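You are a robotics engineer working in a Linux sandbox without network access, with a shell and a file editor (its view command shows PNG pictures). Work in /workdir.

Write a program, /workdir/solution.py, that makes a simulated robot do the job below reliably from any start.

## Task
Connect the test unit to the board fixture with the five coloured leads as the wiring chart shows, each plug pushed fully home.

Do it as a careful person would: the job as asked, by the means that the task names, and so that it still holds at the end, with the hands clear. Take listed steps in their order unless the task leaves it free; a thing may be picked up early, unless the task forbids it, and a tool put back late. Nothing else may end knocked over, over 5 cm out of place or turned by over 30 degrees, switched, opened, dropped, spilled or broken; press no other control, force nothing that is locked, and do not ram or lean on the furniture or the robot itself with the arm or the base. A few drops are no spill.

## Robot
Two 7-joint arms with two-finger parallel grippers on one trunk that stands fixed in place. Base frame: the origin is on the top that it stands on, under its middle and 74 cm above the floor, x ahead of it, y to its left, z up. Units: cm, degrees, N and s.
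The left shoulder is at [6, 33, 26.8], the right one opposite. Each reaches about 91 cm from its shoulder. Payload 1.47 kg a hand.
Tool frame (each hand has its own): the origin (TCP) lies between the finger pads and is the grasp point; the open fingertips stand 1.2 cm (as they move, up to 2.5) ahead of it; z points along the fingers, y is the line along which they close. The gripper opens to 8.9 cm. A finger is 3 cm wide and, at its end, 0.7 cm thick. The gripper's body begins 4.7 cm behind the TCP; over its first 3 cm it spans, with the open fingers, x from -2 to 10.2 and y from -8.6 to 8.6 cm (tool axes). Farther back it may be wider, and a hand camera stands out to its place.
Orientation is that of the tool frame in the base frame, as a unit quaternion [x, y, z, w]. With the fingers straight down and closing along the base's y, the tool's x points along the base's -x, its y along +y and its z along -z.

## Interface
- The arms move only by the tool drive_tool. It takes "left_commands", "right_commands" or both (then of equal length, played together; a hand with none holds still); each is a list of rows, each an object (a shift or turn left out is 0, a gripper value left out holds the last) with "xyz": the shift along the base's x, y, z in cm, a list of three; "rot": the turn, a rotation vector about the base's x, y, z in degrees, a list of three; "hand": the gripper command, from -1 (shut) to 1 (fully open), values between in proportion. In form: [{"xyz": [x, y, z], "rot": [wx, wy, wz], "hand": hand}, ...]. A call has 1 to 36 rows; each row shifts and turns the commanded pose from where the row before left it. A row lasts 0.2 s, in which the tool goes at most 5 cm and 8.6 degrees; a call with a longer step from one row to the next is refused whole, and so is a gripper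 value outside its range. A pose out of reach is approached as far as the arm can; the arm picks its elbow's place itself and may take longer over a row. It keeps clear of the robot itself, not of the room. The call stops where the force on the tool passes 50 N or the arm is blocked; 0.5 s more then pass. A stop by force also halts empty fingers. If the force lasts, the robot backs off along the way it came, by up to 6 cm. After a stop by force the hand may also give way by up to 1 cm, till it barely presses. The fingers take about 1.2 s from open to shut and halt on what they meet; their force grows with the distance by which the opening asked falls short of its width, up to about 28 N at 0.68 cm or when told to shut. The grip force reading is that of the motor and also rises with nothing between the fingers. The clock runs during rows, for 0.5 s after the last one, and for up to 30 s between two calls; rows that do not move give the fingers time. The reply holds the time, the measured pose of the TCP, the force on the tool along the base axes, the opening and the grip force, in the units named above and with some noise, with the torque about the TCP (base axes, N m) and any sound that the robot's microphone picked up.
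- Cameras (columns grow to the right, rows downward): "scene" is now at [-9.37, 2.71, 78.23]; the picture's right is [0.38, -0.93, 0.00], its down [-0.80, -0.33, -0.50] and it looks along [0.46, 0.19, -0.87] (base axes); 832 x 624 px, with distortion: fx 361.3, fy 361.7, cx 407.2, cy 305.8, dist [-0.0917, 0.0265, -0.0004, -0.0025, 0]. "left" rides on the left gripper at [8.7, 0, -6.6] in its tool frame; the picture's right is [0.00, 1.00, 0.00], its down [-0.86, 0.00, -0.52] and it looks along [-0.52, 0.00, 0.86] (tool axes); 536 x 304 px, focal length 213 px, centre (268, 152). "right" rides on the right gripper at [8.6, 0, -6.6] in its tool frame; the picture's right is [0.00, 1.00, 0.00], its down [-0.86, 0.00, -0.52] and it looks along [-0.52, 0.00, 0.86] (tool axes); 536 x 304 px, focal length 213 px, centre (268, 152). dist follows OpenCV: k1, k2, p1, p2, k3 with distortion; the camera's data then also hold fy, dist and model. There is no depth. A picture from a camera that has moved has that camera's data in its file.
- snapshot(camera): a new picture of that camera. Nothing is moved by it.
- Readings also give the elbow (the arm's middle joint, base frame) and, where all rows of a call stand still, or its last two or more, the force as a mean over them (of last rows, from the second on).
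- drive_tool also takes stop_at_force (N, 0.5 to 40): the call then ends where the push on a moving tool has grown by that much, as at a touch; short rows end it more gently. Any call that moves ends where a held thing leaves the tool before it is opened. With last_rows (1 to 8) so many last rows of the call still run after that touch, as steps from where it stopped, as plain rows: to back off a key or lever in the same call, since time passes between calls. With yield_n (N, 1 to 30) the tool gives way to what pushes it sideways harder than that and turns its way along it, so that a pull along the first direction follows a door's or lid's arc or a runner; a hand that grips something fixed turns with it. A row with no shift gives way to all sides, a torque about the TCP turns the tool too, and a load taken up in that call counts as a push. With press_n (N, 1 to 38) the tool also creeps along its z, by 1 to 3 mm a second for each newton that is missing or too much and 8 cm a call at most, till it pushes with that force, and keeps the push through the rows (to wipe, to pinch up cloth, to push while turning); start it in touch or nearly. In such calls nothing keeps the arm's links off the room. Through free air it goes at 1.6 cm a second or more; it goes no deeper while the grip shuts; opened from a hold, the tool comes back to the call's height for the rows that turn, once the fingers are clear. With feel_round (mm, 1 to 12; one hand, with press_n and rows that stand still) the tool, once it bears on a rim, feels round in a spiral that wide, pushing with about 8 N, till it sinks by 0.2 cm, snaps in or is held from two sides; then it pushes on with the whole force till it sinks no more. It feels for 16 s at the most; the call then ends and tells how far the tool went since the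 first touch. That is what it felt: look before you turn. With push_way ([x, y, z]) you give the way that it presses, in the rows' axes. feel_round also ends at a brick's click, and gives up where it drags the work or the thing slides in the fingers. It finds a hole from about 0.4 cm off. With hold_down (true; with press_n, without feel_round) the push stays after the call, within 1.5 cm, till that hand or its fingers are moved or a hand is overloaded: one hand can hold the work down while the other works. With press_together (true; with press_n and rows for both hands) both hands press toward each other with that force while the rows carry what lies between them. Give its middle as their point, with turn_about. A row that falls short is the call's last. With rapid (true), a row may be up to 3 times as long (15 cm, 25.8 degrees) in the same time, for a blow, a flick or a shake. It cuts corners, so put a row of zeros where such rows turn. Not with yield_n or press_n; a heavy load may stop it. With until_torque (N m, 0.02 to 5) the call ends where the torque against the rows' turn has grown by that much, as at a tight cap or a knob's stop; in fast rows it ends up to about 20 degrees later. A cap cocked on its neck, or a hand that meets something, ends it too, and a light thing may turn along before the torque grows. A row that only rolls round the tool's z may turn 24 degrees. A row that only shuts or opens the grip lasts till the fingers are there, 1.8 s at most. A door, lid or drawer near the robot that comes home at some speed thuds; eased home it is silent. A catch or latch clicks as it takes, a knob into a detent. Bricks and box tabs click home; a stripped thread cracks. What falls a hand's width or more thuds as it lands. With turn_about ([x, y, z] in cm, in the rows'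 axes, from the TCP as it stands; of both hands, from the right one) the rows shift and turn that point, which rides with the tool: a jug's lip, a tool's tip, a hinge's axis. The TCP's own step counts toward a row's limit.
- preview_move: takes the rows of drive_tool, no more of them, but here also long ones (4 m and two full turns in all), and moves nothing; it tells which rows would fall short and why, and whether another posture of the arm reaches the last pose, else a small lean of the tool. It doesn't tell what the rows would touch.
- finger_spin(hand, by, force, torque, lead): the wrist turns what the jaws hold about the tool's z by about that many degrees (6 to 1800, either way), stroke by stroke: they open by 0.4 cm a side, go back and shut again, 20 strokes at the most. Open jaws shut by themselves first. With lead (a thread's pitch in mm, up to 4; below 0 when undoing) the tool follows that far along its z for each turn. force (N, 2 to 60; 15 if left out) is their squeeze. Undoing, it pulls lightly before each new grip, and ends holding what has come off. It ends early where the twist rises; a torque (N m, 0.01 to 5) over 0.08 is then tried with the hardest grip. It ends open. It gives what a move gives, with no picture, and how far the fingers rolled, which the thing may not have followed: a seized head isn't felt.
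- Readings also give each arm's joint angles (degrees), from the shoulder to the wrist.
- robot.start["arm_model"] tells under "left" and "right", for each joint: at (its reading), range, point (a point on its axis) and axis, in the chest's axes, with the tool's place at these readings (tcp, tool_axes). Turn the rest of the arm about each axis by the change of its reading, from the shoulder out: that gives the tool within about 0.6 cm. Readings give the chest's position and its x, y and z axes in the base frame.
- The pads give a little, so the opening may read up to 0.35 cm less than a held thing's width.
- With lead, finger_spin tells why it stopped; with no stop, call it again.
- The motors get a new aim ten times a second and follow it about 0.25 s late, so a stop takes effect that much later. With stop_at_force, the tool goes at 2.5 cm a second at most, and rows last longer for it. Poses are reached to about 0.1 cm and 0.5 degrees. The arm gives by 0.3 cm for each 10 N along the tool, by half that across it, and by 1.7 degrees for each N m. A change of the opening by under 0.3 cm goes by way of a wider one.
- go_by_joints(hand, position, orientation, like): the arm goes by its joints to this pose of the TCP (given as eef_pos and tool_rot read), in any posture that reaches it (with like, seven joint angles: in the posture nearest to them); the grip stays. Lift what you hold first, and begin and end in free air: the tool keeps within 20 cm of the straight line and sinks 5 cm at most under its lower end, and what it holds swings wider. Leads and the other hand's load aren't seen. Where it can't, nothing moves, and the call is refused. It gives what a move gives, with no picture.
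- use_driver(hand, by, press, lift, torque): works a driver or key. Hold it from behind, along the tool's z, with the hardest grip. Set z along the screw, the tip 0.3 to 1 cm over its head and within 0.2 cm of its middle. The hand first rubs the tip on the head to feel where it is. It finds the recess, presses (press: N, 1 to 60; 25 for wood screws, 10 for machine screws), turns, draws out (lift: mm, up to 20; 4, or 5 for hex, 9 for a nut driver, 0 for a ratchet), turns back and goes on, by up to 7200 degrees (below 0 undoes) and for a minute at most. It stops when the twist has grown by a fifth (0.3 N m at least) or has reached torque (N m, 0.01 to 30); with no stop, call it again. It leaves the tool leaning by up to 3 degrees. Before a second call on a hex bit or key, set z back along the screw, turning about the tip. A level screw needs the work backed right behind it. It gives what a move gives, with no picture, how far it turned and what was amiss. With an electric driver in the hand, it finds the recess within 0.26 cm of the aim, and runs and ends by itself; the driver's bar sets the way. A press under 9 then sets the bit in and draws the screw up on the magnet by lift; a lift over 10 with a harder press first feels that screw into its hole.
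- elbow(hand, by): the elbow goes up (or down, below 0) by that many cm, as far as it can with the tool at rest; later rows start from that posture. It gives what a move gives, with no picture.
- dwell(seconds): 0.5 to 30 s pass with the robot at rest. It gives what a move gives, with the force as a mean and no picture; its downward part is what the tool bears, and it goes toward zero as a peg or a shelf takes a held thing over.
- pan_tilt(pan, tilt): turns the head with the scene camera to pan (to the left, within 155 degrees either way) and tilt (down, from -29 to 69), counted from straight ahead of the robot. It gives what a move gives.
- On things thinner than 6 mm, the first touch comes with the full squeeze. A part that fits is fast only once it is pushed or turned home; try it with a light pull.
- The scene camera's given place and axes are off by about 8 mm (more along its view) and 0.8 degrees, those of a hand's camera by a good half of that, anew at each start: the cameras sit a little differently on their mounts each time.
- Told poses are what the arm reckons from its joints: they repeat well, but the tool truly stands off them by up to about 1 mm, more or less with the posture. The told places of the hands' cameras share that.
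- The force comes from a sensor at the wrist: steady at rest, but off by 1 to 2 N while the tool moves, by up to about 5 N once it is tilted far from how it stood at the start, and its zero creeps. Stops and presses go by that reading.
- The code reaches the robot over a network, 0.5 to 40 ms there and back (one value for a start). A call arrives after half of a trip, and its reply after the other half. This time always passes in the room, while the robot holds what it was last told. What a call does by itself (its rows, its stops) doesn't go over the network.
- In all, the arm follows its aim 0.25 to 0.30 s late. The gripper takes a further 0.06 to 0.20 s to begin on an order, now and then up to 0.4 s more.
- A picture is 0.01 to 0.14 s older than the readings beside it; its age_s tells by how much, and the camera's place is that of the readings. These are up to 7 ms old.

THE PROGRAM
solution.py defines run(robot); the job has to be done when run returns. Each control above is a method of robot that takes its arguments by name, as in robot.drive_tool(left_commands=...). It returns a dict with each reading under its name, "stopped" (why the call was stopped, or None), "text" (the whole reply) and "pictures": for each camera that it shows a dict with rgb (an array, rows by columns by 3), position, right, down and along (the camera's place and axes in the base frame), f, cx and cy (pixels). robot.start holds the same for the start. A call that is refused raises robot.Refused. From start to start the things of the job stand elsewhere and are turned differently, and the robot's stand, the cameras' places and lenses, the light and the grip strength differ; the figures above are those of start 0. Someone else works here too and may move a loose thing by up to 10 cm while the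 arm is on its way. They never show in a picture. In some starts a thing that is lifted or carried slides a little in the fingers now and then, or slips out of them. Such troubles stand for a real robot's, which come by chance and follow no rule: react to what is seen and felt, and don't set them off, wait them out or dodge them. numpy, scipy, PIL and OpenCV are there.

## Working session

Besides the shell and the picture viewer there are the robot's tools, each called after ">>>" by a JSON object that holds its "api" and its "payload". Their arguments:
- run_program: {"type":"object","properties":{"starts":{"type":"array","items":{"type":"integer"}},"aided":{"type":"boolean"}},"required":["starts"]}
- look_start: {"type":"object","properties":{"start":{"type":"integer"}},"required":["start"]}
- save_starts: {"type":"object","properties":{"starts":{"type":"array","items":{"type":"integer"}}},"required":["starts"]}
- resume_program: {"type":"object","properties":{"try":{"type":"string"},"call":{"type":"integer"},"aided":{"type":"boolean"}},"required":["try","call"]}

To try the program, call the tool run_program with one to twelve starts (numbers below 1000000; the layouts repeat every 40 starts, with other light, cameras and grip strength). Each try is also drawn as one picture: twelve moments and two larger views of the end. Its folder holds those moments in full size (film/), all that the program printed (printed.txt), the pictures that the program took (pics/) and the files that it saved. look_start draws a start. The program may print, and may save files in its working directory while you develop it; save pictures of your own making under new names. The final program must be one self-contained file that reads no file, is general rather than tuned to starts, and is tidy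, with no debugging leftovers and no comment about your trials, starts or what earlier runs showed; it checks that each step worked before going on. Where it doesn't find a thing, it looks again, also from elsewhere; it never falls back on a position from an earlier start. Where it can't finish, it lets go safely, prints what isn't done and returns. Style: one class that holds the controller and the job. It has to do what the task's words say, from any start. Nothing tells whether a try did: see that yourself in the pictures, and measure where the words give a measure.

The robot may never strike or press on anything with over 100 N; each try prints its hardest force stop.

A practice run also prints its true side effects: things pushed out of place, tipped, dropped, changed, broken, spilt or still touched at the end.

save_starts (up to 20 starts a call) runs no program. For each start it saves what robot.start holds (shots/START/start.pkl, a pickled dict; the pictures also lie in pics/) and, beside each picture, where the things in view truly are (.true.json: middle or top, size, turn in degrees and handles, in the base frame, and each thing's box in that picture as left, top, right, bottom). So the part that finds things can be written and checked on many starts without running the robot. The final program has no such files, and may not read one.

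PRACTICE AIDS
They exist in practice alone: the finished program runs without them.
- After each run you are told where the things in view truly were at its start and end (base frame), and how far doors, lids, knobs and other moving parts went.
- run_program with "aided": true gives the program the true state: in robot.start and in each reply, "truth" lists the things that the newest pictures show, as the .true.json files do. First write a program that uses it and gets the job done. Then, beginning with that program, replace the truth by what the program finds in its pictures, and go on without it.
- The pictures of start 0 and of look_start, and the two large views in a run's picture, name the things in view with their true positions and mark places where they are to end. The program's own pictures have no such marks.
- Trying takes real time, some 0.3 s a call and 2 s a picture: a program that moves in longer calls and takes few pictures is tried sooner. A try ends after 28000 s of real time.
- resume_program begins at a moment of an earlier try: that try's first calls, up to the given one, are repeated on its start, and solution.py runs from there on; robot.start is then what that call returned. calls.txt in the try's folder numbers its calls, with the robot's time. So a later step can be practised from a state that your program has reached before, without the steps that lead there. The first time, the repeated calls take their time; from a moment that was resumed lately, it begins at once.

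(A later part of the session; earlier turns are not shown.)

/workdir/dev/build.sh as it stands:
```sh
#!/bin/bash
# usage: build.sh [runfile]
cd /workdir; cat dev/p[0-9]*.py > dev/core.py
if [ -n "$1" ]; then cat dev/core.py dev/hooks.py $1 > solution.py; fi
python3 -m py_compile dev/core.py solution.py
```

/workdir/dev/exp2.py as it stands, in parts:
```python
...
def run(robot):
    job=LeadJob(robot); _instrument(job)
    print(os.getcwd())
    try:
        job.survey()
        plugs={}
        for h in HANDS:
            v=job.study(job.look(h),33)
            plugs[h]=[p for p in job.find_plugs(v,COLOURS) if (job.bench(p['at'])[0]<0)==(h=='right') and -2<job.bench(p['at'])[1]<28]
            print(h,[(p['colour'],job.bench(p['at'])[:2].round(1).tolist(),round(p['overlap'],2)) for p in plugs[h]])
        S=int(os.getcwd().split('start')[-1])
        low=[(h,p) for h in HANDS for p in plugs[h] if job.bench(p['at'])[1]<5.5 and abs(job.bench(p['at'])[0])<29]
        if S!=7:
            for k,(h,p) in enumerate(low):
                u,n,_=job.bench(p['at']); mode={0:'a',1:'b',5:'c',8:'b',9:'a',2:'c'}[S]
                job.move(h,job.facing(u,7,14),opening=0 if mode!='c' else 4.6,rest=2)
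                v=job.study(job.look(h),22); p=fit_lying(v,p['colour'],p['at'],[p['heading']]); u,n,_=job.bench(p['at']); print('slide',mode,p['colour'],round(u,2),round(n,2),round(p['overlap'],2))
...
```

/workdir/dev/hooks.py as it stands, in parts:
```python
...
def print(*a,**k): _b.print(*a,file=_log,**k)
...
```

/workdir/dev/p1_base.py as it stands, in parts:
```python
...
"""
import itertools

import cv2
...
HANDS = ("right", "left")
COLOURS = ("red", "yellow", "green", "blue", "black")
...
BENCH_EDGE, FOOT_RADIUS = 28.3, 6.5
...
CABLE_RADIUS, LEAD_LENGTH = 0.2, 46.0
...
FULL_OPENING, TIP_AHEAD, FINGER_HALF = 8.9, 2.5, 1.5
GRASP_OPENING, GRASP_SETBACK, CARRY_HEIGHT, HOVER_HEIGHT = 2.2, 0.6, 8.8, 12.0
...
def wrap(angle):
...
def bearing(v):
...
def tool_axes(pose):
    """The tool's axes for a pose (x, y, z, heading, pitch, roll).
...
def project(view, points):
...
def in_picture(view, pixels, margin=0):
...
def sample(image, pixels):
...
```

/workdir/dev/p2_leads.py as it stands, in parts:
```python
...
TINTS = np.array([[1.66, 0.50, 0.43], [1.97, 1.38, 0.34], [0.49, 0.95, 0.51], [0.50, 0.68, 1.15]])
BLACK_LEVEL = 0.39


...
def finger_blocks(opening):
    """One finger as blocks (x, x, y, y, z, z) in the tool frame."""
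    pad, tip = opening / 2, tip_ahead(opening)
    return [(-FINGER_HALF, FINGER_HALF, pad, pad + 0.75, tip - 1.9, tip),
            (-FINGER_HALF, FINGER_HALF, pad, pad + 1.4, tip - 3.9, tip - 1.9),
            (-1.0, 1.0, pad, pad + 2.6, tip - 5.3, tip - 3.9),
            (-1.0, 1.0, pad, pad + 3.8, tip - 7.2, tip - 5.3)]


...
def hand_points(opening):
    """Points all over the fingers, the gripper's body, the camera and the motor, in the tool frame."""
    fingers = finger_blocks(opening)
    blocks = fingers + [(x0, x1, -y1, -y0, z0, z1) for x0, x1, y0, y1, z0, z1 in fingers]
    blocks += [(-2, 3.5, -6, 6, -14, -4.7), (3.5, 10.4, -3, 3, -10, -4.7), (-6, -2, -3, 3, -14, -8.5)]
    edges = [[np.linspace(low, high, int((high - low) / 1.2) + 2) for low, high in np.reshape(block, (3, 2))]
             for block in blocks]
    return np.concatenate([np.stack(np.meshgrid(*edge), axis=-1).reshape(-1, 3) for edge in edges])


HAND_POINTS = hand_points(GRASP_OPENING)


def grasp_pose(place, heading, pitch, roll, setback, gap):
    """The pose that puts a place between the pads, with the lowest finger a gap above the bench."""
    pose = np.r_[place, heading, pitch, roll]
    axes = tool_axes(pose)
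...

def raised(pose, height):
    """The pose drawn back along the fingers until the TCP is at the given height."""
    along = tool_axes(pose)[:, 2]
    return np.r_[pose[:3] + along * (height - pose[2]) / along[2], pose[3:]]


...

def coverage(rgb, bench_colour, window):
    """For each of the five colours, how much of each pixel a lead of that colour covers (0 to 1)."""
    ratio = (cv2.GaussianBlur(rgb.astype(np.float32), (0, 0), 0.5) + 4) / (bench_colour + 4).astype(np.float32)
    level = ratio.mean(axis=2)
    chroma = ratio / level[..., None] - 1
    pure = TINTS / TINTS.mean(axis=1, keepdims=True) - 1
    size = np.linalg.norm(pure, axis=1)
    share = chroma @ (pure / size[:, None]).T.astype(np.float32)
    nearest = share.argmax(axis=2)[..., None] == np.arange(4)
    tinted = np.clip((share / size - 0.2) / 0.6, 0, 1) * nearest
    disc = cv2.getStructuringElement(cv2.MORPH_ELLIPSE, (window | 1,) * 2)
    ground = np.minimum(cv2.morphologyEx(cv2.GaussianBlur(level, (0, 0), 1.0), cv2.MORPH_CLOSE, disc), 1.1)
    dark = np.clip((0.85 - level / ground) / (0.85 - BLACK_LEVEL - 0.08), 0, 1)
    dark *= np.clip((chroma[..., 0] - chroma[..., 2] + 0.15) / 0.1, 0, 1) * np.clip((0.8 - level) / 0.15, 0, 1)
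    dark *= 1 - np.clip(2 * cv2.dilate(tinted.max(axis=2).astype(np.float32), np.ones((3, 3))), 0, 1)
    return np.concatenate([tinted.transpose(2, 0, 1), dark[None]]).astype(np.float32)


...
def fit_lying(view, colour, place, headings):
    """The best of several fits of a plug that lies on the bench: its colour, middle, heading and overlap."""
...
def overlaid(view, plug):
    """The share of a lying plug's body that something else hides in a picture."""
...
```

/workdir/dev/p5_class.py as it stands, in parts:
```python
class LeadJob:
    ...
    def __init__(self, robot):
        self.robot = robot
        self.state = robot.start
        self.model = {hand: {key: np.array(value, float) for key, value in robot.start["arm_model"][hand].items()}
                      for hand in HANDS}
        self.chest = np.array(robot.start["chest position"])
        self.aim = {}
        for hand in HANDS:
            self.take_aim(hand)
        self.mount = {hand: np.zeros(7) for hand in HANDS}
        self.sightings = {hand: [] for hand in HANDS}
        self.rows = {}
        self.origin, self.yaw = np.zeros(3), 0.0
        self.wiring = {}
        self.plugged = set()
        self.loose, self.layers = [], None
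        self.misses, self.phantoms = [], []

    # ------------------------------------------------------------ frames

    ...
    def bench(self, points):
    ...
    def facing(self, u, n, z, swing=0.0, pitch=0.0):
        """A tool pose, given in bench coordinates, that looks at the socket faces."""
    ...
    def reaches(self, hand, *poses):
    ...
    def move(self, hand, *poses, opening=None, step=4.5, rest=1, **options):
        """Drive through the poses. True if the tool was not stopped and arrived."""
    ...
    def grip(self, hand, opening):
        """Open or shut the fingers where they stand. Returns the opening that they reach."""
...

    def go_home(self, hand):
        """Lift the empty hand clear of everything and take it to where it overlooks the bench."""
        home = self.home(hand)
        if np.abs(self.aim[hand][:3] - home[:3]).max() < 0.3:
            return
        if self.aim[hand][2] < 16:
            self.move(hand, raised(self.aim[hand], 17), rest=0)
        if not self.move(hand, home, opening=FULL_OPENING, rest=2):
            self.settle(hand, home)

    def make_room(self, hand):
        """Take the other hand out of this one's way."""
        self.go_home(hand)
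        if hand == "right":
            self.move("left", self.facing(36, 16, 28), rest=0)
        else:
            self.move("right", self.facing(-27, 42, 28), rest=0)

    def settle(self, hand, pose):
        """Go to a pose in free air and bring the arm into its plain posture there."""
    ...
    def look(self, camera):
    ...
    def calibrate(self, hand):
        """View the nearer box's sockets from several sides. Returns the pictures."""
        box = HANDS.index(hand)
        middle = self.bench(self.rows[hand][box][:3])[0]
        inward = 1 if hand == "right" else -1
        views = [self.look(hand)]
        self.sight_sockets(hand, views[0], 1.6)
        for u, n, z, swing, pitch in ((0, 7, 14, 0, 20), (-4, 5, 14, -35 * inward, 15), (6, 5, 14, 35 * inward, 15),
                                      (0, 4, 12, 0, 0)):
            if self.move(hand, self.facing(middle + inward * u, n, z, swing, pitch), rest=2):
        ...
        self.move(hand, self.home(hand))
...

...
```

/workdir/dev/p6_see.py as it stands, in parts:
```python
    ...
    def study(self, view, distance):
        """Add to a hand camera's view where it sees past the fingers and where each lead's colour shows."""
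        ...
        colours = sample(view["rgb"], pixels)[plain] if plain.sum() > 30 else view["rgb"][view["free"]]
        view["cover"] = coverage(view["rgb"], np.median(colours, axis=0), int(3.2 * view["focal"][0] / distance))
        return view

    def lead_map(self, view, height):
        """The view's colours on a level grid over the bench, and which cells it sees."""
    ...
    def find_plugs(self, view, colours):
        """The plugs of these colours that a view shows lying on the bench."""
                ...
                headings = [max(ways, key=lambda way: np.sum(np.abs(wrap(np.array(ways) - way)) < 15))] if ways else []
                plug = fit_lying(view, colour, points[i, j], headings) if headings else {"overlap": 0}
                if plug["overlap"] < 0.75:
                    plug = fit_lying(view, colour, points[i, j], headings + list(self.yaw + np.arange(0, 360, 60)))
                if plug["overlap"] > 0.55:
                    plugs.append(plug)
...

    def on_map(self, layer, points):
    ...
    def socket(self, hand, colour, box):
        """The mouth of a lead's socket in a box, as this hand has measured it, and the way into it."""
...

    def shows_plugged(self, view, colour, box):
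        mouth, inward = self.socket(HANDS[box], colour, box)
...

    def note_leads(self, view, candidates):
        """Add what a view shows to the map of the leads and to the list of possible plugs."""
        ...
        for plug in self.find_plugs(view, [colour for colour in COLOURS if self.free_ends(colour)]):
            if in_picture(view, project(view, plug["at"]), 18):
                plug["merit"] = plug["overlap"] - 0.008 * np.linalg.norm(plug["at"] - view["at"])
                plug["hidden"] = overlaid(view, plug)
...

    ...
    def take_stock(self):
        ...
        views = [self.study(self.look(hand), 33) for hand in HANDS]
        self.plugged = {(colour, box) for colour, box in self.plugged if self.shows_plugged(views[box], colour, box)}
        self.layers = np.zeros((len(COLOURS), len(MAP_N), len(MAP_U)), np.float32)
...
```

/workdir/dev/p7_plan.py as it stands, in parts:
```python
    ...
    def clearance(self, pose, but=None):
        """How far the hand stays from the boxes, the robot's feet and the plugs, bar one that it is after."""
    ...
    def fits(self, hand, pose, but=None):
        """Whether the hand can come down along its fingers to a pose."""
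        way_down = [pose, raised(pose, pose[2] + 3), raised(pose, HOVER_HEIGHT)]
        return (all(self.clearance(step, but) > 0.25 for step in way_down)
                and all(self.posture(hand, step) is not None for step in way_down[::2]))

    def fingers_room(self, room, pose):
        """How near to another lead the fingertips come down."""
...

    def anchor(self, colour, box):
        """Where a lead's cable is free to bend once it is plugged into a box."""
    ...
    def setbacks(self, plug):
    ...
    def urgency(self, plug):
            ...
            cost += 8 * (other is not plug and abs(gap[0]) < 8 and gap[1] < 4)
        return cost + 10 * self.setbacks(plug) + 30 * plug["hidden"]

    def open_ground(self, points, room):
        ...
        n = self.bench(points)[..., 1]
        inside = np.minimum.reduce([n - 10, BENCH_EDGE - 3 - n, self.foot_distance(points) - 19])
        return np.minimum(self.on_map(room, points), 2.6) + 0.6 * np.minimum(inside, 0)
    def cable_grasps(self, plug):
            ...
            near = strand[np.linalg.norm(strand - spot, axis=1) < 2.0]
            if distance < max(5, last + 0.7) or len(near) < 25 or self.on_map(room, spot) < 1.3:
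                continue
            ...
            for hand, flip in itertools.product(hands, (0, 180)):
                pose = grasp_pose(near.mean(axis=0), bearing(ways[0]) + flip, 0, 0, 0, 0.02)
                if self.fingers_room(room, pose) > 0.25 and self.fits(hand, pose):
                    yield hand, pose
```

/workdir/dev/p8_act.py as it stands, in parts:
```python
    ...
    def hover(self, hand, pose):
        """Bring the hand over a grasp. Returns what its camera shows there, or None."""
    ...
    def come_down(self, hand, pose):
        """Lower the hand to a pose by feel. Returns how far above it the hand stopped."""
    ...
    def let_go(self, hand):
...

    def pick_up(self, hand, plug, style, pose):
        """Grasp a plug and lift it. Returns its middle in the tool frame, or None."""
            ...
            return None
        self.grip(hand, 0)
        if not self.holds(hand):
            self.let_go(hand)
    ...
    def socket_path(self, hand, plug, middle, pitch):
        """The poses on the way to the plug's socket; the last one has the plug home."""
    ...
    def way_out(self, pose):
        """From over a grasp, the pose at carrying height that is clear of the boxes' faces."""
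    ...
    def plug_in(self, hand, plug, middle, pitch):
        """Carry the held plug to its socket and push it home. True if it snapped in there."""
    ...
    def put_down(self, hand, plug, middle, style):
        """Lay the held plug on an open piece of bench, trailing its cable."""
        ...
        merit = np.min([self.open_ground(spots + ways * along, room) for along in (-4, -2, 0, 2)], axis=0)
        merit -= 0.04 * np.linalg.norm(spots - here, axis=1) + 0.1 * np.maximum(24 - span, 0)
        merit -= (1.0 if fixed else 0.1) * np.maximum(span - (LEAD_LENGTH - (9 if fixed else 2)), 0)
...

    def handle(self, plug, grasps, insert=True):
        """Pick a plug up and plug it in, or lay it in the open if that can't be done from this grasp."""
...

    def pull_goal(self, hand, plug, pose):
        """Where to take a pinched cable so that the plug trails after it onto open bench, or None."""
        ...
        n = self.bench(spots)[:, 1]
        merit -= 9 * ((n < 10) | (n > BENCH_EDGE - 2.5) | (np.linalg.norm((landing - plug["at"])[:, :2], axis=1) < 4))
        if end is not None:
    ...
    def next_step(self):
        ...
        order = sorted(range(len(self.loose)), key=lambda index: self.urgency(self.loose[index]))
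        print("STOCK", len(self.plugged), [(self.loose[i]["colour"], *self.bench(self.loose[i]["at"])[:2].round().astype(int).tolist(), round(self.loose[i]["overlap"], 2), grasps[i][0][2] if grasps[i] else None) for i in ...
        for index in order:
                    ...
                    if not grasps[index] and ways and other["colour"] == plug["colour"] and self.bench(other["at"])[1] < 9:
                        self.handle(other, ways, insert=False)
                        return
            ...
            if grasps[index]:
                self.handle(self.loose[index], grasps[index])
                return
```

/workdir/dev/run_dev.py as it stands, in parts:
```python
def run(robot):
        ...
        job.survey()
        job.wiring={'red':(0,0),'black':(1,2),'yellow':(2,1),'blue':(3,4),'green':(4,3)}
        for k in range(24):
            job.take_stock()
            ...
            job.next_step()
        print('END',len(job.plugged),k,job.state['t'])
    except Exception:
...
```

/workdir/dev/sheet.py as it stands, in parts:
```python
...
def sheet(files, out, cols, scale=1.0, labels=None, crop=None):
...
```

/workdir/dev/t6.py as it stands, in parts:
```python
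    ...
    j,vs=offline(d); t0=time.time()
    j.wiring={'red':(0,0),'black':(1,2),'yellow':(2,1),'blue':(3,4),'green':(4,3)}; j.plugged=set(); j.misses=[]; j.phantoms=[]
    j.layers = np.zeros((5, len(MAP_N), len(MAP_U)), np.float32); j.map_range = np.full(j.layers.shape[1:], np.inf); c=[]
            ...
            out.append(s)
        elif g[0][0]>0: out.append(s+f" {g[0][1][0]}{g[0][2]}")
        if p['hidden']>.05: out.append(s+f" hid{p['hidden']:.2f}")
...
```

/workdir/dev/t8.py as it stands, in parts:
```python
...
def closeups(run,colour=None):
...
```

View /workdir/view/a.png

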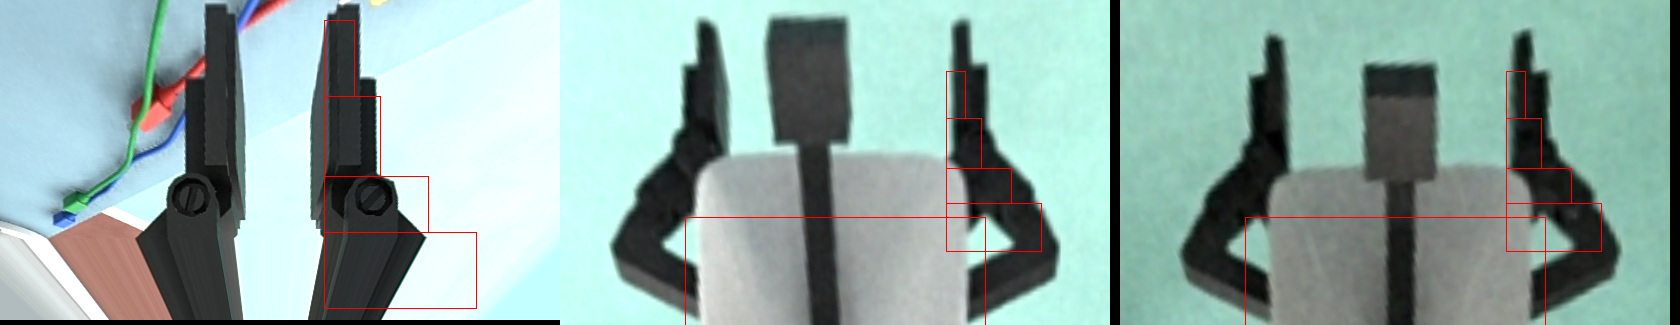

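```bash
cd /workdir/dev && python3 - <<'EOF'
def rep(s,a,b):
    assert a in s,a
    return s.replace(a,b)
def between(s,a,b,new):
    i=s.index(a); k=s.index(b,i) if b else len(s)
    return s[:i]+new+s[k:]
s=open('p2_leads.py').read()
s=rep(s,"BLACK_LEVEL = 0.39\n","")
s=rep(s,'''            (-1.0, 1.0, pad, pad + 2.6, tip - 5.3, tip - 3.9),
            (-1.0, 1.0, pad, pad + 3.8, tip - 7.2, tip - 5.3)]''','''            (-1.0, 1.0, pad, pad + 2.0, tip - 4.7, tip - 3.9),
            (-1.0, 1.0, pad, pad + 2.6, tip - 5.4, tip - 4.7),
            (-1.0, 1.0, pad, pad + 3.2, tip - 6.3, tip - 5.4),
            (-1.0, 1.0, pad, pad + 3.8, tip - 7.2, tip - 6.3)]''')
s=rep(s,"(3.5, 10.4, -3, 3, -10, -4.7)","(3.5, 10.4, -2.4, 2.4, -10, -4.7)")
s=between(s,"HAND_POINTS = hand_points","def raised",'''HAND_POINTS = hand_points(GRASP_OPENING)
TIP_POINTS = np.array(list(itertools.product(
    np.linspace(-FINGER_HALF, FINGER_HALF, 9), np.linspace(-1, 1, 11) * (GRASP_OPENING / 2 + 0.75), [TIP_AHEAD])))


''')
s=between(s,"    disc = cv2.getStructuringElement","    dark *= 1 - np.clip(2",'''
    def against_ground(size):
        disc = cv2.getStructuringElement(cv2.MORPH_ELLIPSE, (int(size * scale) | 1,) * 2)
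        return level / np.minimum(cv2.morphologyEx(cv2.GaussianBlur(level, (0, 0), 0.7), cv2.MORPH_CLOSE, disc), 1.1)

    # Shadows keep the bench's blue cast and are soft; black plastic is neutral, and a cable is a sharp line.
    warmth = cv2.GaussianBlur(chroma[..., 0] - chroma[..., 2], (0, 0), 0.5)
    solid = np.clip((warmth - 0.04) / 0.1, 0, 1) * np.clip((0.85 - against_ground(3.2)) / 0.18, 0, 1)
    thin = np.clip((0.82 - against_ground(0.9)) / 0.2, 0, 1) * np.clip((warmth + 0.15) / 0.1, 0, 1)
    dark = np.maximum(solid, thin) * np.clip((0.85 - level) / 0.15, 0, 1)
''')
s=rep(s,'''def coverage(rgb, bench_colour, window):
    """For each of the five colours, how much of each pixel a lead of that colour covers (0 to 1)."""''','''def coverage(rgb, bench_colour, scale):
    """For each of the five colours, how much of each pixel a lead of that colour covers. Scale is in pixels a cm."""''')
open('p2_leads.py','w').write(s)

s=open('p5_class.py').read()
s=between(s,"    def go_home","    def make_room",'''    def go_home(self, hand):
        """Lift the empty hand clear of everything and take it, in its plain posture, to where it overlooks the bench."""
        home = self.home(hand)
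        if np.abs(self.aim[hand][:3] - home[:3]).max() < 0.3:
            return
        if self.aim[hand][2] < 16:
            self.move(hand, raised(self.aim[hand], 17), rest=0)
        arrived = self.move(hand, home, opening=FULL_OPENING)
        if not arrived or abs(self.state[hand + "_joint angles"][2]) > 18:
            self.settle(hand, home)

''')
s=rep(s,"        self.misses, self.phantoms = [], []\n","        self.misses, self.phantoms = [], []\n        self.faults = collections.Counter()\n")
s=rep(s,"((0, 7, 14, 0, 20), (-4","((0, 5, 12, 0, 35), (-4")
open('p5_class.py','w').write(s)
s=open('p1_base.py').read()
s=rep(s,"import itertools\n","import collections\nimport itertools\n")
open('p1_base.py','w').write(s)

s=open('p6_see.py').read()
s=rep(s,'int(3.2 * view["focal"][0] / distance))','view["focal"][0] / distance)')
s=between(s,"                plug = fit_lying(view, colour, points[i, j], headings) if","                if plug[\"overlap\"] > 0.55",'''                plug = fit_lying(view, colour, points[i, j], headings or [self.yaw])
                if plug["overlap"] < 0.78:
                    plug = fit_lying(view, colour, points[i, j], plug["heading"] + np.arange(0, 360, 60))
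''')
s=between(s,"    def shows_plugged","    def note_leads",'''    def seated_pixels(self, view, colour, box):
        """Pixels along the plug that sits in a socket."""
        mouth, inward = self.socket(HANDS[box], colour, box)
        return project(view, mouth - np.outer(np.linspace(1.0, 3.0, 12), inward))

    def shows_empty(self, views, colour, box):
        """Whether the views that reach a socket agree that its plug is not there."""
        shares = []
        for view in views:
            pixels = self.seated_pixels(view, colour, box)
            if in_picture(view, pixels, 3).all() and sample(view["free"].astype(np.float32), pixels[None]).min() > 0.99:
                shares.append(sample(view["cover"][COLOURS.index(colour)], pixels[None]).mean())
        print("seated", colour, box, np.round(shares, 2)) if max(shares, default=0) < 0.6 else None  # DEV
        return max(shares, default=1) < 0.25

''')
s=rep(s,'''            if in_picture(view, project(view, plug["at"]), 18):
''','''            pixel = project(view, plug["at"])
            seated = [self.seated_pixels(view, colour, box) for colour, box in self.plugged if colour == plug["colour"]]
            if in_picture(view, pixel, 18) and all(np.linalg.norm(line - pixel, axis=1).min() > 12 for line in seated):
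''')
s=rep(s,"{(colour, box) for colour, box in self.plugged if self.shows_plugged(views[box], colour, box)}","{end for end in self.plugged if not self.shows_empty(views, *end)}")
open('p6_see.py','w').write(s)

s=open('p7_plan.py').read()
s=between(s,"    def fingers_room","    def anchor",'''    def lowered(self, pose, room, gap):
        """The pose moved along the fingers until their tips are a gap above the bench, and above any other cable."""
        axes = tool_axes(pose)
        tips = pose[:3] + TIP_POINTS @ axes.T
        floor = np.where(self.on_map(room, tips) < 0.2, 2 * CABLE_RADIUS + 0.07, gap)
        return raised(pose, pose[2] + (floor - tips[:, 2]).max())

    def plug_grasp(self, plug, room, style):
        """The pose that grasps a plug in a style (flip, pitch, roll), or None if the hand has no room for it."""
        flip, pitch, roll = style
        pose = np.r_[plug["at"], plug["heading"] + flip, pitch, roll]
        pose[:3] += tool_axes(pose) @ [0 if flip else GRASP_SETBACK, 0, -2.2]
        pose = self.lowered(pose, room, 0.05 if roll else 0.18)
        depth = (plug["at"] - pose[:3]) @ tool_axes(pose)[:, 2]
        return pose if depth < TIP_AHEAD + 0.16 and self.clearance(pose, plug) > 0.15 else None

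    def grasps(self, plug):
        """The best few ways to grasp a plug, as (hand, style, pose). After two failures the other hand goes first."""
        room = self.room(plug["colour"])
        first = HANDS[(plug["box"] + self.faults[plug["colour"], plug["box"]] // 2) % 2]
        found = []
        for flip, pitch, roll in itertools.product((0, 180), (0, 14, -12), (0, 8, -8, 13, -13, 18, -18)):
            pose = self.plug_grasp(plug, room, (flip, pitch, roll))
            if pose is not None:
                penalty = (abs(roll) + abs(pitch)) / 5 + 8 * (flip > 0 or pitch < 0)
                found += [(penalty + 4 * (hand != first), hand, (flip, pitch, roll), pose) for hand in HANDS]
        ranked = [grasp[1:] for grasp in sorted(found, key=lambda grasp: grasp[0])]
        return list(itertools.islice((grasp for grasp in ranked if self.fits(grasp[0], grasp[2], plug)), 8))

''')
s=rep(s,"self.clearance(step, but) > 0.25","self.clearance(step, but) > 0.15")
s=rep(s,'''        return cost + 10 * self.setbacks(plug) + 30 * plug["hidden"]''','''        return cost + 10 * self.setbacks(plug) + 5 * self.faults[plug["colour"], plug["box"]] + 30 * plug["hidden"]''')
s=rep(s,"BENCH_EDGE - 3 - n,","BENCH_EDGE - 8 - n,")
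s=rep(s,"if distance < max(5, last + 0.7)","if distance < max(5 + self.setbacks(plug) // 2 * 3, last + 0.7)")
s=rep(s,'''                pose = grasp_pose(near.mean(axis=0), bearing(ways[0]) + flip, 0, 0, 0, 0.02)
                if self.fingers_room(room, pose) > 0.25 and self.fits(hand, pose):''','''                pose = self.lowered(np.r_[near.mean(axis=0), bearing(ways[0]) + flip, 0, 0], room, 0.0)
                if pose[2] < TIP_AHEAD + 0.1 and self.fits(hand, pose):''')
open('p7_plan.py','w').write(s)

s=open('p8_act.py').read()
s=between(s,"    def pick_up","        self.grip(hand, 0)\n",'''    def look_closely(self, hand, plug, pose):
        """The plug as it shows from right above its grasp, though it may have been moved, or None."""
        view = self.hover(hand, pose)
        if view is None:
            return None
        layers, visible = self.lead_map(view, CABLE_RADIUS)
        self.layers = np.where(visible, layers, self.layers).astype(np.float32)
        seen = fit_lying(view, plug["colour"], plug["at"], [plug["heading"], plug["heading"] + 180])
        if seen["overlap"] < 0.65:
            nearby = [other for other in self.find_plugs(view, [plug["colour"]])
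                      if np.linalg.norm(other["at"] - plug["at"]) < 13]
            seen = max(nearby + [seen], key=lambda other: other["overlap"])
        print("closeup", plug["colour"], self.bench(seen["at"]).round(2), round(wrap(seen["heading"] - self.yaw)), round(seen["overlap"], 2), round(overlaid(view, seen), 2))  # DEV
        if seen["overlap"] < 0.5:
            self.phantoms.append((plug["colour"], plug["at"]))
            return None
        return dict(plug, **seen, hidden=overlaid(view, seen))

    def line_up(self, plug):
        """Bring a hand over a plug. Returns the hand, the plug as seen from there, the grasp's style and its pose."""
        for _ in range(3):
            for hand, style, pose in self.grasps(plug):
                self.make_room(hand)
                if self.reaches(hand, raised(pose, HOVER_HEIGHT + 6), pose, self.way_out(pose)):
                    break
            else:
                return None
            print("HANDLE", plug["colour"], plug["box"], self.bench(plug["at"])[:2].round(1), hand, style, self.state["t"])  # DEV
            seen = self.look_closely(hand, plug, pose)
            if seen is None or seen["hidden"] > 0.08 + 0.1 * self.setbacks(plug):
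                return None
            pose = self.plug_grasp(seen, self.room(plug["colour"]), style)
            if (pose is not None and np.linalg.norm(seen["at"] - plug["at"]) < 2
                    and abs(wrap(seen["heading"] - plug["heading"])) < 20):
                return hand, seen, style, pose
            plug = seen
        return None

    def pick_up(self, hand, plug, style, pose):
        """Grasp a plug and lift it. Returns its middle in the tool frame, or None."""
        if self.come_down(hand, pose) > 0.55:
            return None
''')
s=between(s,"    def handle","    def pull_goal",'''    def handle(self, plug, insert=True):
        """Pick a plug up and plug it in, or lay it in the open if that can't be done from this grasp."""
        end = plug["colour"], plug["box"]
        ready = self.line_up(plug)
        middle = None if ready is None else self.pick_up(*ready)
        if middle is None:
            self.misses.append((plug["colour"], plug["at"]))
            return
        hand, plug, style, _ = ready
        insert = (insert and style[0] == 0 and style[1] >= 0
                  and self.reaches(hand, self.way_out(self.aim[hand]), *self.socket_path(hand, plug, middle, style[1])))
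        if insert and self.plug_in(hand, plug, middle, style[1]):
            self.plugged.add(end)
        else:
            self.faults[end] += 1
            if self.state[hand + "_opening"] > CABLE_RADIUS:
                self.put_down(hand, plug, middle, style)
        self.let_go(hand)

''')
s=rep(s,"self.handle(other, ways, insert=False)","self.handle(other, insert=False)")
s=rep(s,"self.handle(self.loose[index], grasps[index])","self.handle(self.loose[index])")
s=rep(s,"grasps[i][0][2] if","grasps[i][0][1] if")
s=rep(s,"(n > BENCH_EDGE - 2.5)","(n > BENCH_EDGE - 4.5)")
s=rep(s,"0.1 * np.maximum(24 - span, 0)","0.05 * np.maximum(LEAD_LENGTH - 14 - span, 0)")
open('p8_act.py','w').write(s)

s=open('run_dev.py').read()
s=rep(s,"        job.wiring=","""        for q in ((30,4,27,-15,52),(36,8,30,0,48),(24,6,30,-35,50)):
            job.move('left',job.facing(*q),rest=2); job.look('left')
        job.wiring=""")
s=rep(s,"range(24)","range(18)")
s=rep(s,"        print('END'","""        for h in HANDS:
            job.go_home(h); job.move(h,job.facing(-12.5 if h=='right' else 12.5,3,15),rest=2); job.look(h); job.go_home(h)
        print('END'""")
open('run_dev.py','w').write(s)
s=open('t6.py').read()
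s=rep(s,"j.phantoms=[]","j.phantoms=[]; j.faults=collections.Counter()")
s=rep(s,"""elif g[0][0]>0: out.append(s+f" {g[0][1][0]}{g[0][2]}")""","""elif any(g[0][1]): out.append(s+f" {g[0][0][0]}{g[0][1]}")""")
open('t6.py','w').write(s)
EOF
./build.sh dev/run_dev.py && python3 t6.py | tr -d "'" | sed 's/, /,/g' && cat > t10.py <<'EOF'
from t8 import *
ims=[]
for s,j,v,c,at,hd in closeups(11,'black'):
    j.study(v,20); x,y=project(v,at).astype(int); cr=lambda im:im[y-45:y+45,x-30:x+30]
    g=lambda a:np.repeat(np.clip(a*255,0,255).astype(np.uint8)[...,None],3,2)
    ims.append(g(cr(v['cover'][4])))
    print([round(fit_lying(v,c,at,[hd+k])['overlap'],2) for k in (0,180)],end=' ')
sheet(ims,'/workdir/view/a.png',15,1.6)
EOF
python3 t10.py; python3 t2.py | grep -o "[rl]:black[^']*" | tr '\n' ';'
```

```text
0 True [black[-16.6   4.2] r(0,0,-13),black[30.8  1.7] l(0,0,8),green[13.4  4.2] l(0,0,13)] 1.5 1.6
5 True [blue[-21.7   2.6] STUCK,black[8.9 0.8] PULL left [-9.  7.]->[-24.  20.],blue[26.1  3.5] l(0,0,13),black[-37.3  12.3] r(0,14,0)] 1.0 1.7
10 True [blue[-26.1   6. ] r(0,0,-13),black[-36.   6.] l(0,0,-13),yellow[-31.5  26.2] r(0,14,0)] 1.3 1.5
1 True [green[-14.2   2.1] PULL left [26.  3.]->[43. 14.],blue[28.7 -0.6] l(0,0,18),black[-27.7   0.6] r(0,0,-13)] 1.0 1.9
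2 True [blue[-18.2   6. ] r(0,0,-8),yellow[-7.6  3.5] PULL left [5. 7.]->[ 7. 22.],blue[29.2  1.5] l(0,0,13)] 1.3 1.6
3 True [blue[-27.9   6.2] r(0,0,-8),black[-37.   8.] l(0,0,-13),red[-35.3  24.9] r(0,14,0)] 1.9 1.5
4 True [] 1.7 1.6
6 False [blue[-17.8   3.4] r(0,0,-18),red[-37.6  17. ] r(0,14,0)] 1.2 1.3
7 True [blue[-17.8   6. ] r(0,0,-8),green[23.6  2.6] l(180,14,-8)] 1.8 1.7
8 True [black[12.   1.1] PULL left [-1.  7.]->[-5. 23.],blue[-18.6   5.7] r(0,0,-13)] 1.1 1.8
9 True [blue[-19.6   4.7] r(0,0,-13),black[24.2  1.7] PULL left [2. 8.]->[-12.  22.]] 1.2 1.7
11 True [blue[28.7  1.2] l(0,0,13),black[-34.2  19.4] r(0,14,0)] 1.2 1.2
12 True [] 1.1 1.5
13 True [black[-33.6   4.8] r(0,0,-13)] 1.4 2.0
14 True [] 1.3 1.8
[0.64, 0.62] [0.69, 0.67] [0.79, 0.71] [0.57, 0.6] [0.56, 0.59] [0.74, 0.7] [0.72, 0.67] [0.76, 0.71] [0.81, 0.7] [0.6, 0.61] [0.6, 0.65] [0.8, 0.74] [0.52, 0.52] [0.79, 0.68] [0.71, 0.66] l:black@[-17.   4.] e0.11 o0.68;l:black@[31.  2.] e0.24 o0.69;r:black@[30.  2.] e1.39 o0.56;l:black@[9. 1.] e0.96 o0.73;r:black@[9. 1.] e0.60 o0.69;r:black@[-37.  12.] e0.11 o0.71;l:black@[-28.   1.] e0.04 o0.65;r:black@[19. 11.] e0.13 o0.69;r:black@[-28.   1.] e0.04 o0.61;l:black@[21.  8.] e0.22 o0.66;r:black@[-27.  14.] e0.10 o0.66;r:black@[21.  8.] e0.39 o0.72;l:black@[11.  8.] e0.38 o0.62;r:black@[-37.   8.] e0.14 o0.67;r:black@[11.  8.] e0.26 o0.59;l:black@[12.  9.] e0.28 o0.57;r:black@[-47.  -9.] e24.79 o0.67;r:black@[-36.  14.] e0.08 o0.60;l:black@[19. 12.] e0.16 o0.69;r:black@[-29.  12.] e0.11 o0.66;r:black@[19. 12.] e0.04 o0.59;r:black@[-30.  10.] e0.12 o0.63;r:black@[19. 11.] e0.18 o0.67;l:black@[12.  1.] e0.77 o0.71;r:black@[13.  1.] e0.67 o0.66;l:black@[24.  2.] e0.10 o0.71;l:black@[-23.  12.] e0.08 o0.67;r:black@[24.  1.] e0.22 o0.63;l:black@[13.  9.] e0.34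 o0.64;r:black@[-34.  19.] e0.37 o0.70;r:black@[-29.  11.] e0.15 o0.65;r:black@[19.  9.] e0.38 o0.57;l:black@[14. 12.] e0.24 o0.59;r:black@[-34.   5.] e0.15 o0.56;r:black@[14. 12.] e0.12 o0.60;l:black@[17. 11.] e0.06 o0.68;r:black@[-31.  10.] e0.16 o0.58;r:black@[17. 11.] e0.04 o0.59;
```

```bash
cd /workdir; ls; ls dev; wc -l dev/*.py; cat build.sh; cat dev/p1_base.py
```

```text
__pycache__
dev
pics
runs
shots
solution.py
start0
view
__pycache__
ba0.py
build.sh
core.py
exp2.py
exp_head.py
geo.py
hooks.py
p1_base.py
p2_leads.py
p5_class.py
p6_see.py
p7_plan.py
p8_act.py
pv.py
run_dev.py
run_survey.py
sheet.py
sl.sh
t1.py
t10.py
t2.py
t3.py
t4.py
t5.py
t6.py
t7.py
t8.py
t9.py
util.py
    41 dev/ba0.py
  1147 dev/core.py
    71 dev/exp2.py
    25 dev/exp_head.py
    30 dev/geo.py
    28 dev/hooks.py
   253 dev/p1_base.py
   185 dev/p2_leads.py
   213 dev/p5_class.py
   144 dev/p6_see.py
   120 dev/p7_plan.py
   232 dev/p8_act.py
     6 dev/pv.py
    18 dev/run_dev.py
    10 dev/run_survey.py
    15 dev/sheet.py
    16 dev/t1.py
     8 dev/t10.py
    21 dev/t2.py
     8 dev/t3.py
    19 dev/t4.py
    24 dev/t5.py
    20 dev/t6.py
    12 dev/t7.py
    21 dev/t8.py
    24 dev/t9.py
    20 dev/util.py
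  2731 total
"""Connect the test unit to the board fixture with five leads, as the wiring chart shows.

Lengths are in cm, angles in degrees, forces in N. Bench coordinates are (u, n, z):
u runs along the socket faces, n points out of them, z is up.
"""
import collections
import itertools

import cv2
import numpy as np
from scipy import ndimage
from scipy.optimize import least_squares, linear_sum_assignment
from scipy.spatial.transform import Rotation

HANDS = ("right", "left")
COLOURS = ("red", "yellow", "green", "blue", "black")
UP = np.array([0.0, 0.0, 1.0])

# The equipment.
SOCKET_PITCH, SOCKET_HEIGHT, SOCKET_RADIUS = 3.8, 4.0, 0.85
BOX_HALF_WIDTH, BOX_HEIGHT, BOX_DEPTH, BOARD_HEIGHT = 10.4, 8.3, 13.0, 12.5
BENCH_EDGE, FOOT_RADIUS = 28.3, 6.5
BODY_LENGTH, BODY_HALF, PIN_LENGTH, SLEEVE_LENGTH = 3.0, 0.65, 1.4, 1.0
CABLE_RADIUS, LEAD_LENGTH = 0.2, 46.0

# The grid on which the bench top is mapped.
MAP_STEP = 0.15
MAP_U, MAP_N = np.arange(-52, 52, MAP_STEP), np.arange(-12, 32, MAP_STEP)

# The gripper.
FULL_OPENING, TIP_AHEAD, FINGER_HALF = 8.9, 2.5, 1.5
GRASP_OPENING, GRASP_SETBACK, CARRY_HEIGHT, HOVER_HEIGHT = 2.2, 0.6, 8.8, 12.0


# ---------------------------------------------------------------- geometry

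def unit(v):
    return np.asarray(v, float) / np.linalg.norm(v)


def wrap(angle):
    return (angle + 180.0) % 360.0 - 180.0


def direction(yaw):
    return np.array([np.cos(np.radians(yaw)), np.sin(np.radians(yaw)), 0.0])


def bearing(v):
    return np.degrees(np.arctan2(v[1], v[0]))


def turn(vector):
    return Rotation.from_rotvec(vector, degrees=True).as_matrix()


def turn_between(start, end):
    return Rotation.from_matrix(end @ start.T).as_rotvec(degrees=True)


def tool_axes(pose):
    """The tool's axes for a pose (x, y, z, heading, pitch, roll).

    The fingers point down and the camera, behind them, looks toward the heading.
    Pitch swings the fingertips toward the heading, roll swings them to its left.
    """
    heading, pitch, roll = pose[3:]
    return Rotation.from_euler("ZXY", [heading, roll, -pitch], degrees=True).as_matrix() * [-1, 1, -1]


def tool_pose(place, axes, near_heading):
    heading, roll, pitch = Rotation.from_matrix(axes * [-1, 1, -1]).as_euler("ZXY", degrees=True)
    return np.r_[place, near_heading + wrap(heading - near_heading), -pitch, roll]


def arm_chain(model, joints):
    """The tool's place and axes, and each joint's point and axis, in the chest's frame."""
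    rotation, shift = np.eye(3), np.zeros(3)
    points, axes = [], []
    for point, axis, change in zip(model["point"], model["axis"], joints - model["at"]):
        points.append(rotation @ point + shift)
        axes.append(rotation @ axis)
        step = cv2.Rodrigues(axis * np.radians(change))[0]
        shift = rotation @ (point - step @ point) + shift
        rotation = rotation @ step
    return rotation @ model["tcp"] + shift, rotation @ model["tool_axes"].T, np.array(points), np.array(axes)


def arm_posture(model, place, axes):
    """Joint angles for a tool pose with the elbow over the line from shoulder to wrist, or None."""
    azimuth = bearing(place - model["point"][0])
    sense = np.sign(model["axis"][0][2])
    joints = np.array([sense * azimuth, 10.0, 0.0, 100.0, 0.0, 70.0, sense * wrap(azimuth - bearing(axes[:, 0]))])
    free = [0, 1, 3, 4, 5, 6]
    for _ in range(40):
        tcp, now, points, pivots = arm_chain(model, joints)
        error = np.r_[place - tcp, 20 * np.radians(turn_between(now, axes))]
        if np.linalg.norm(error) < 0.02:
            inside = (joints > model["range"][:, 0] + 4) & (joints < model["range"][:, 1] - 4)
            return joints if inside.all() else None
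        jacobian = np.hstack([np.cross(pivots, tcp - points), 20 * pivots]).T[:, free]
        step = np.degrees(np.linalg.solve(jacobian.T @ jacobian + np.eye(6), jacobian.T @ error))
        joints[free] += step * min(1.0, 25 / np.abs(step).max())
    return None


# ---------------------------------------------------------------- cameras

def corrected(picture, mount):
    """The picture with its camera shifted, turned and refocused by the seven numbers in mount."""
    told = np.stack([picture["right"], picture["down"], picture["along"]], axis=1)
    scale = 1 + mount[6] / 100
    return {"rgb": picture["rgb"], "told": picture, "at": picture["position"] + told @ mount[:3],
            "axes": told @ turn(mount[3:6]), "dist": picture.get("dist"),
            "focal": np.array([picture["f"], picture.get("fy", picture["f"])]) * scale,
            "centre": np.array([picture["cx"], picture["cy"]]) - 0.5}


def project(view, points):
    local = (np.asarray(points, float) - view["at"]) @ view["axes"]
    flat = local[..., :2] / np.maximum(local[..., 2:], 1e-3)
    if view["dist"] is not None:
        k1, k2, p1, p2, k3 = view["dist"]
        flat = np.clip(flat, -3, 3)
        x, y = flat[..., 0], flat[..., 1]
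        r2 = x * x + y * y
        radial = 1 + r2 * (k1 + r2 * (k2 + r2 * k3))
        flat = np.stack([x * radial + 2 * p1 * x * y + p2 * (r2 + 2 * x * x),
                         y * radial + p1 * (r2 + 2 * y * y) + 2 * p2 * x * y], axis=-1)
    return flat * view["focal"] + view["centre"]


def in_picture(view, pixels, margin=0):
    height, width = view["rgb"].shape[:2]
    return ((pixels >= margin) & (pixels <= np.array([width, height]) - 1 - margin)).all(axis=-1)


def slide_to_height(view, points, height):
    """Move points along their lines of sight to the given height."""
    rays = points - view["at"]
    return view["at"] + rays * ((height - view["at"][2]) / rays[..., 2:])


def plane_grid(origin, across, down, xs, ys):
    return origin + xs[None, :, None] * across + ys[:, None, None] * down


def sample(image, pixels):
    pixels = np.clip(pixels, -1e4, 1e4).astype(np.float32)
    return cv2.remap(image, pixels[..., 0], pixels[..., 1], cv2.INTER_LINEAR, borderMode=cv2.BORDER_REPLICATE)


def grey(view):
    return cv2.cvtColor(view["rgb"], cv2.COLOR_RGB2GRAY).astype(np.float32)


# ---------------------------------------------------------------- sockets

def socket_places(row):
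    """The five socket mouths of a row, given as its middle's x, y, z and the yaw of its line."""
    return row[:3] + np.outer(np.arange(-2, 3) * SOCKET_PITCH, direction(row[3]))


def socket_scores(view, middle, yaw, half_width, half_height, step):
    """How well each point of an upright plane matches a socket's dark disc. Returns points and scores."""
    rim = int(round(1.25 / step))
    wide, high = int(half_width / step) + rim, int(half_height / step) + rim
    points = plane_grid(middle, direction(yaw), UP, np.arange(-wide, wide + 1) * step,
                        np.arange(-high, high + 1) * step)
    pixels = project(view, points)
    patch = np.log(sample(grey(view), pixels) + 8)
    radius = np.hypot(*np.mgrid[-rim:rim + 1, -rim:rim + 1]) * step
    disc = np.clip((radius - SOCKET_RADIUS) / 0.2 + 0.5, 0, 1).astype(np.float32)
    scores = cv2.matchTemplate(patch, disc, cv2.TM_CCOEFF_NORMED)
    whole = ndimage.minimum_filter(in_picture(view, pixels), 2 * rim + 1)[rim:-rim, rim:-rim]
    return points[rim:-rim, rim:-rim], np.where(whole, scores, 0)


def find_rows(view, middle, yaw):
    """Rows of five sockets near an upright plane, best first."""
    points, scores = socket_scores(view, middle, yaw, 45, 10, 0.1)
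    peaks = (scores > 0.62) & (scores == ndimage.maximum_filter(scores, 15))
    spots, merit = slide_to_height(view, points[peaks], SOCKET_HEIGHT), scores[peaks]
    found = []
    for first, last in itertools.combinations(spots, 2):
        if abs(np.linalg.norm(last - first) / (4 * SOCKET_PITCH) - 1) > 0.05:
            continue
        gaps = np.linalg.norm(np.linspace(first, last, 5)[:, None] - spots, axis=2)
        if gaps.min(axis=1).max() < 0.45:
            line = yaw + (bearing(last - first) - yaw + 90) % 180 - 90
            found.append((merit[gaps.argmin(axis=1)].mean(), np.r_[(first + last) / 2, line]))
    rows = []
    for score, row in sorted(found, key=lambda item: -item[0]):
        if score > 0.72 and all(np.linalg.norm(row[:2] - other[:2]) > 1.8 * BOX_HALF_WIDTH for other in rows):
            rows.append(row)
    return rows


def socket_pixel(view, place, yaw, reach):
    """Where the socket expected at a place shows in the picture, or None if it is hidden."""
    points, scores = socket_scores(view, place, yaw, reach, reach, 0.04)
    i, j = np.unravel_index(scores.argmax(), scores.shape)
    if scores[i, j] < 0.8 or not (0 < i < scores.shape[0] - 1 and 0 < j < scores.shape[1] - 1):
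        return None
    top = scores[i - 1:i + 2, j - 1:j + 2]
    if top.min() <= 0:
        return None
    spot = points[i, j].copy()
    for line, way in ((top[:, 1], UP), (top[1], direction(yaw))):
        spot += way * 0.02 * (line[0] - line[2]) / min(line[0] - 2 * line[1] + line[2], -1e-6)
    return project(view, spot)


def adjust(sightings, mount, rows):
    """Fit a hand camera's mounting error and the socket rows to all sightings of the sockets."""
    start = np.r_[mount, np.ravel(rows)]

    def misfit(x):
        now = x[7:].reshape(-1, 4)
        places = np.array([socket_places(row) for row in now])
        errors = [(project(corrected(picture, x[:7]), places[boxes, sockets]) - pixels).ravel() / 0.3
                  for picture, boxes, sockets, pixels in sightings]
        return np.concatenate(errors + [x[:3] / 0.5, x[3:6] / 0.5, [x[6] / 0.3], (now[:, 2] - SOCKET_HEIGHT) / 0.05,
                                        (x[7:] - start[7:]) / 10])

    fit = least_squares(misfit, start, loss="soft_l1", f_scale=2.0)
    count = 2 * sum(len(pixels) for *_, pixels in sightings)
    return fit.x[:7], fit.x[7:].reshape(-1, 4), 0.3 * np.median(np.abs(fit.fun[:count]))


def lead_line(view):
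    """The middle and the yaw of the bundle of leads in the head camera's picture, or None."""
    points = plane_grid(np.array([-20.0, -80.0, 0.3]), np.array([0.0, 1, 0]), np.array([1.0, 0, 0]),
                        np.arange(0, 160, 0.2), np.arange(0, 120, 0.2))
    pixels = project(view, points)
    top = np.log(sample(view["rgb"], pixels).astype(np.float32) + 10)
    tint = top - top.mean(axis=2, keepdims=True)
    ground = cv2.medianBlur(np.clip(tint * 100 + 128, 0, 255).astype(np.uint8), 21)
    stands_out = np.linalg.norm(tint - (ground - 128.0) / 100, axis=2) > 0.2
    labels, _ = ndimage.label(stands_out & in_picture(view, pixels), np.ones((3, 3)))
    strands = []
    for index, box in enumerate(ndimage.find_objects(labels), 1):
        spots = points[box][labels[box] == index]
        if len(spots) < 150:
            continue
        way = np.linalg.svd(spots - spots.mean(axis=0), full_matrices=False)[2][0]
        length = np.ptp(spots @ way)
        if 25 < length < 70 and len(spots) * 0.04 < 2.2 * length and np.linalg.norm(spots.mean(axis=0)) < 65:
            strands.append((spots.mean(axis=0), way * np.sign(way @ spots.mean(axis=0)), len(spots)))
    if not strands:
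        return None
    middles, ways, sizes = (np.array(column) for column in zip(*strands))
    return np.average(middles, axis=0, weights=sizes) * [1, 1, 0], bearing(sizes @ ways)cat: build.sh: No such file or directory
```

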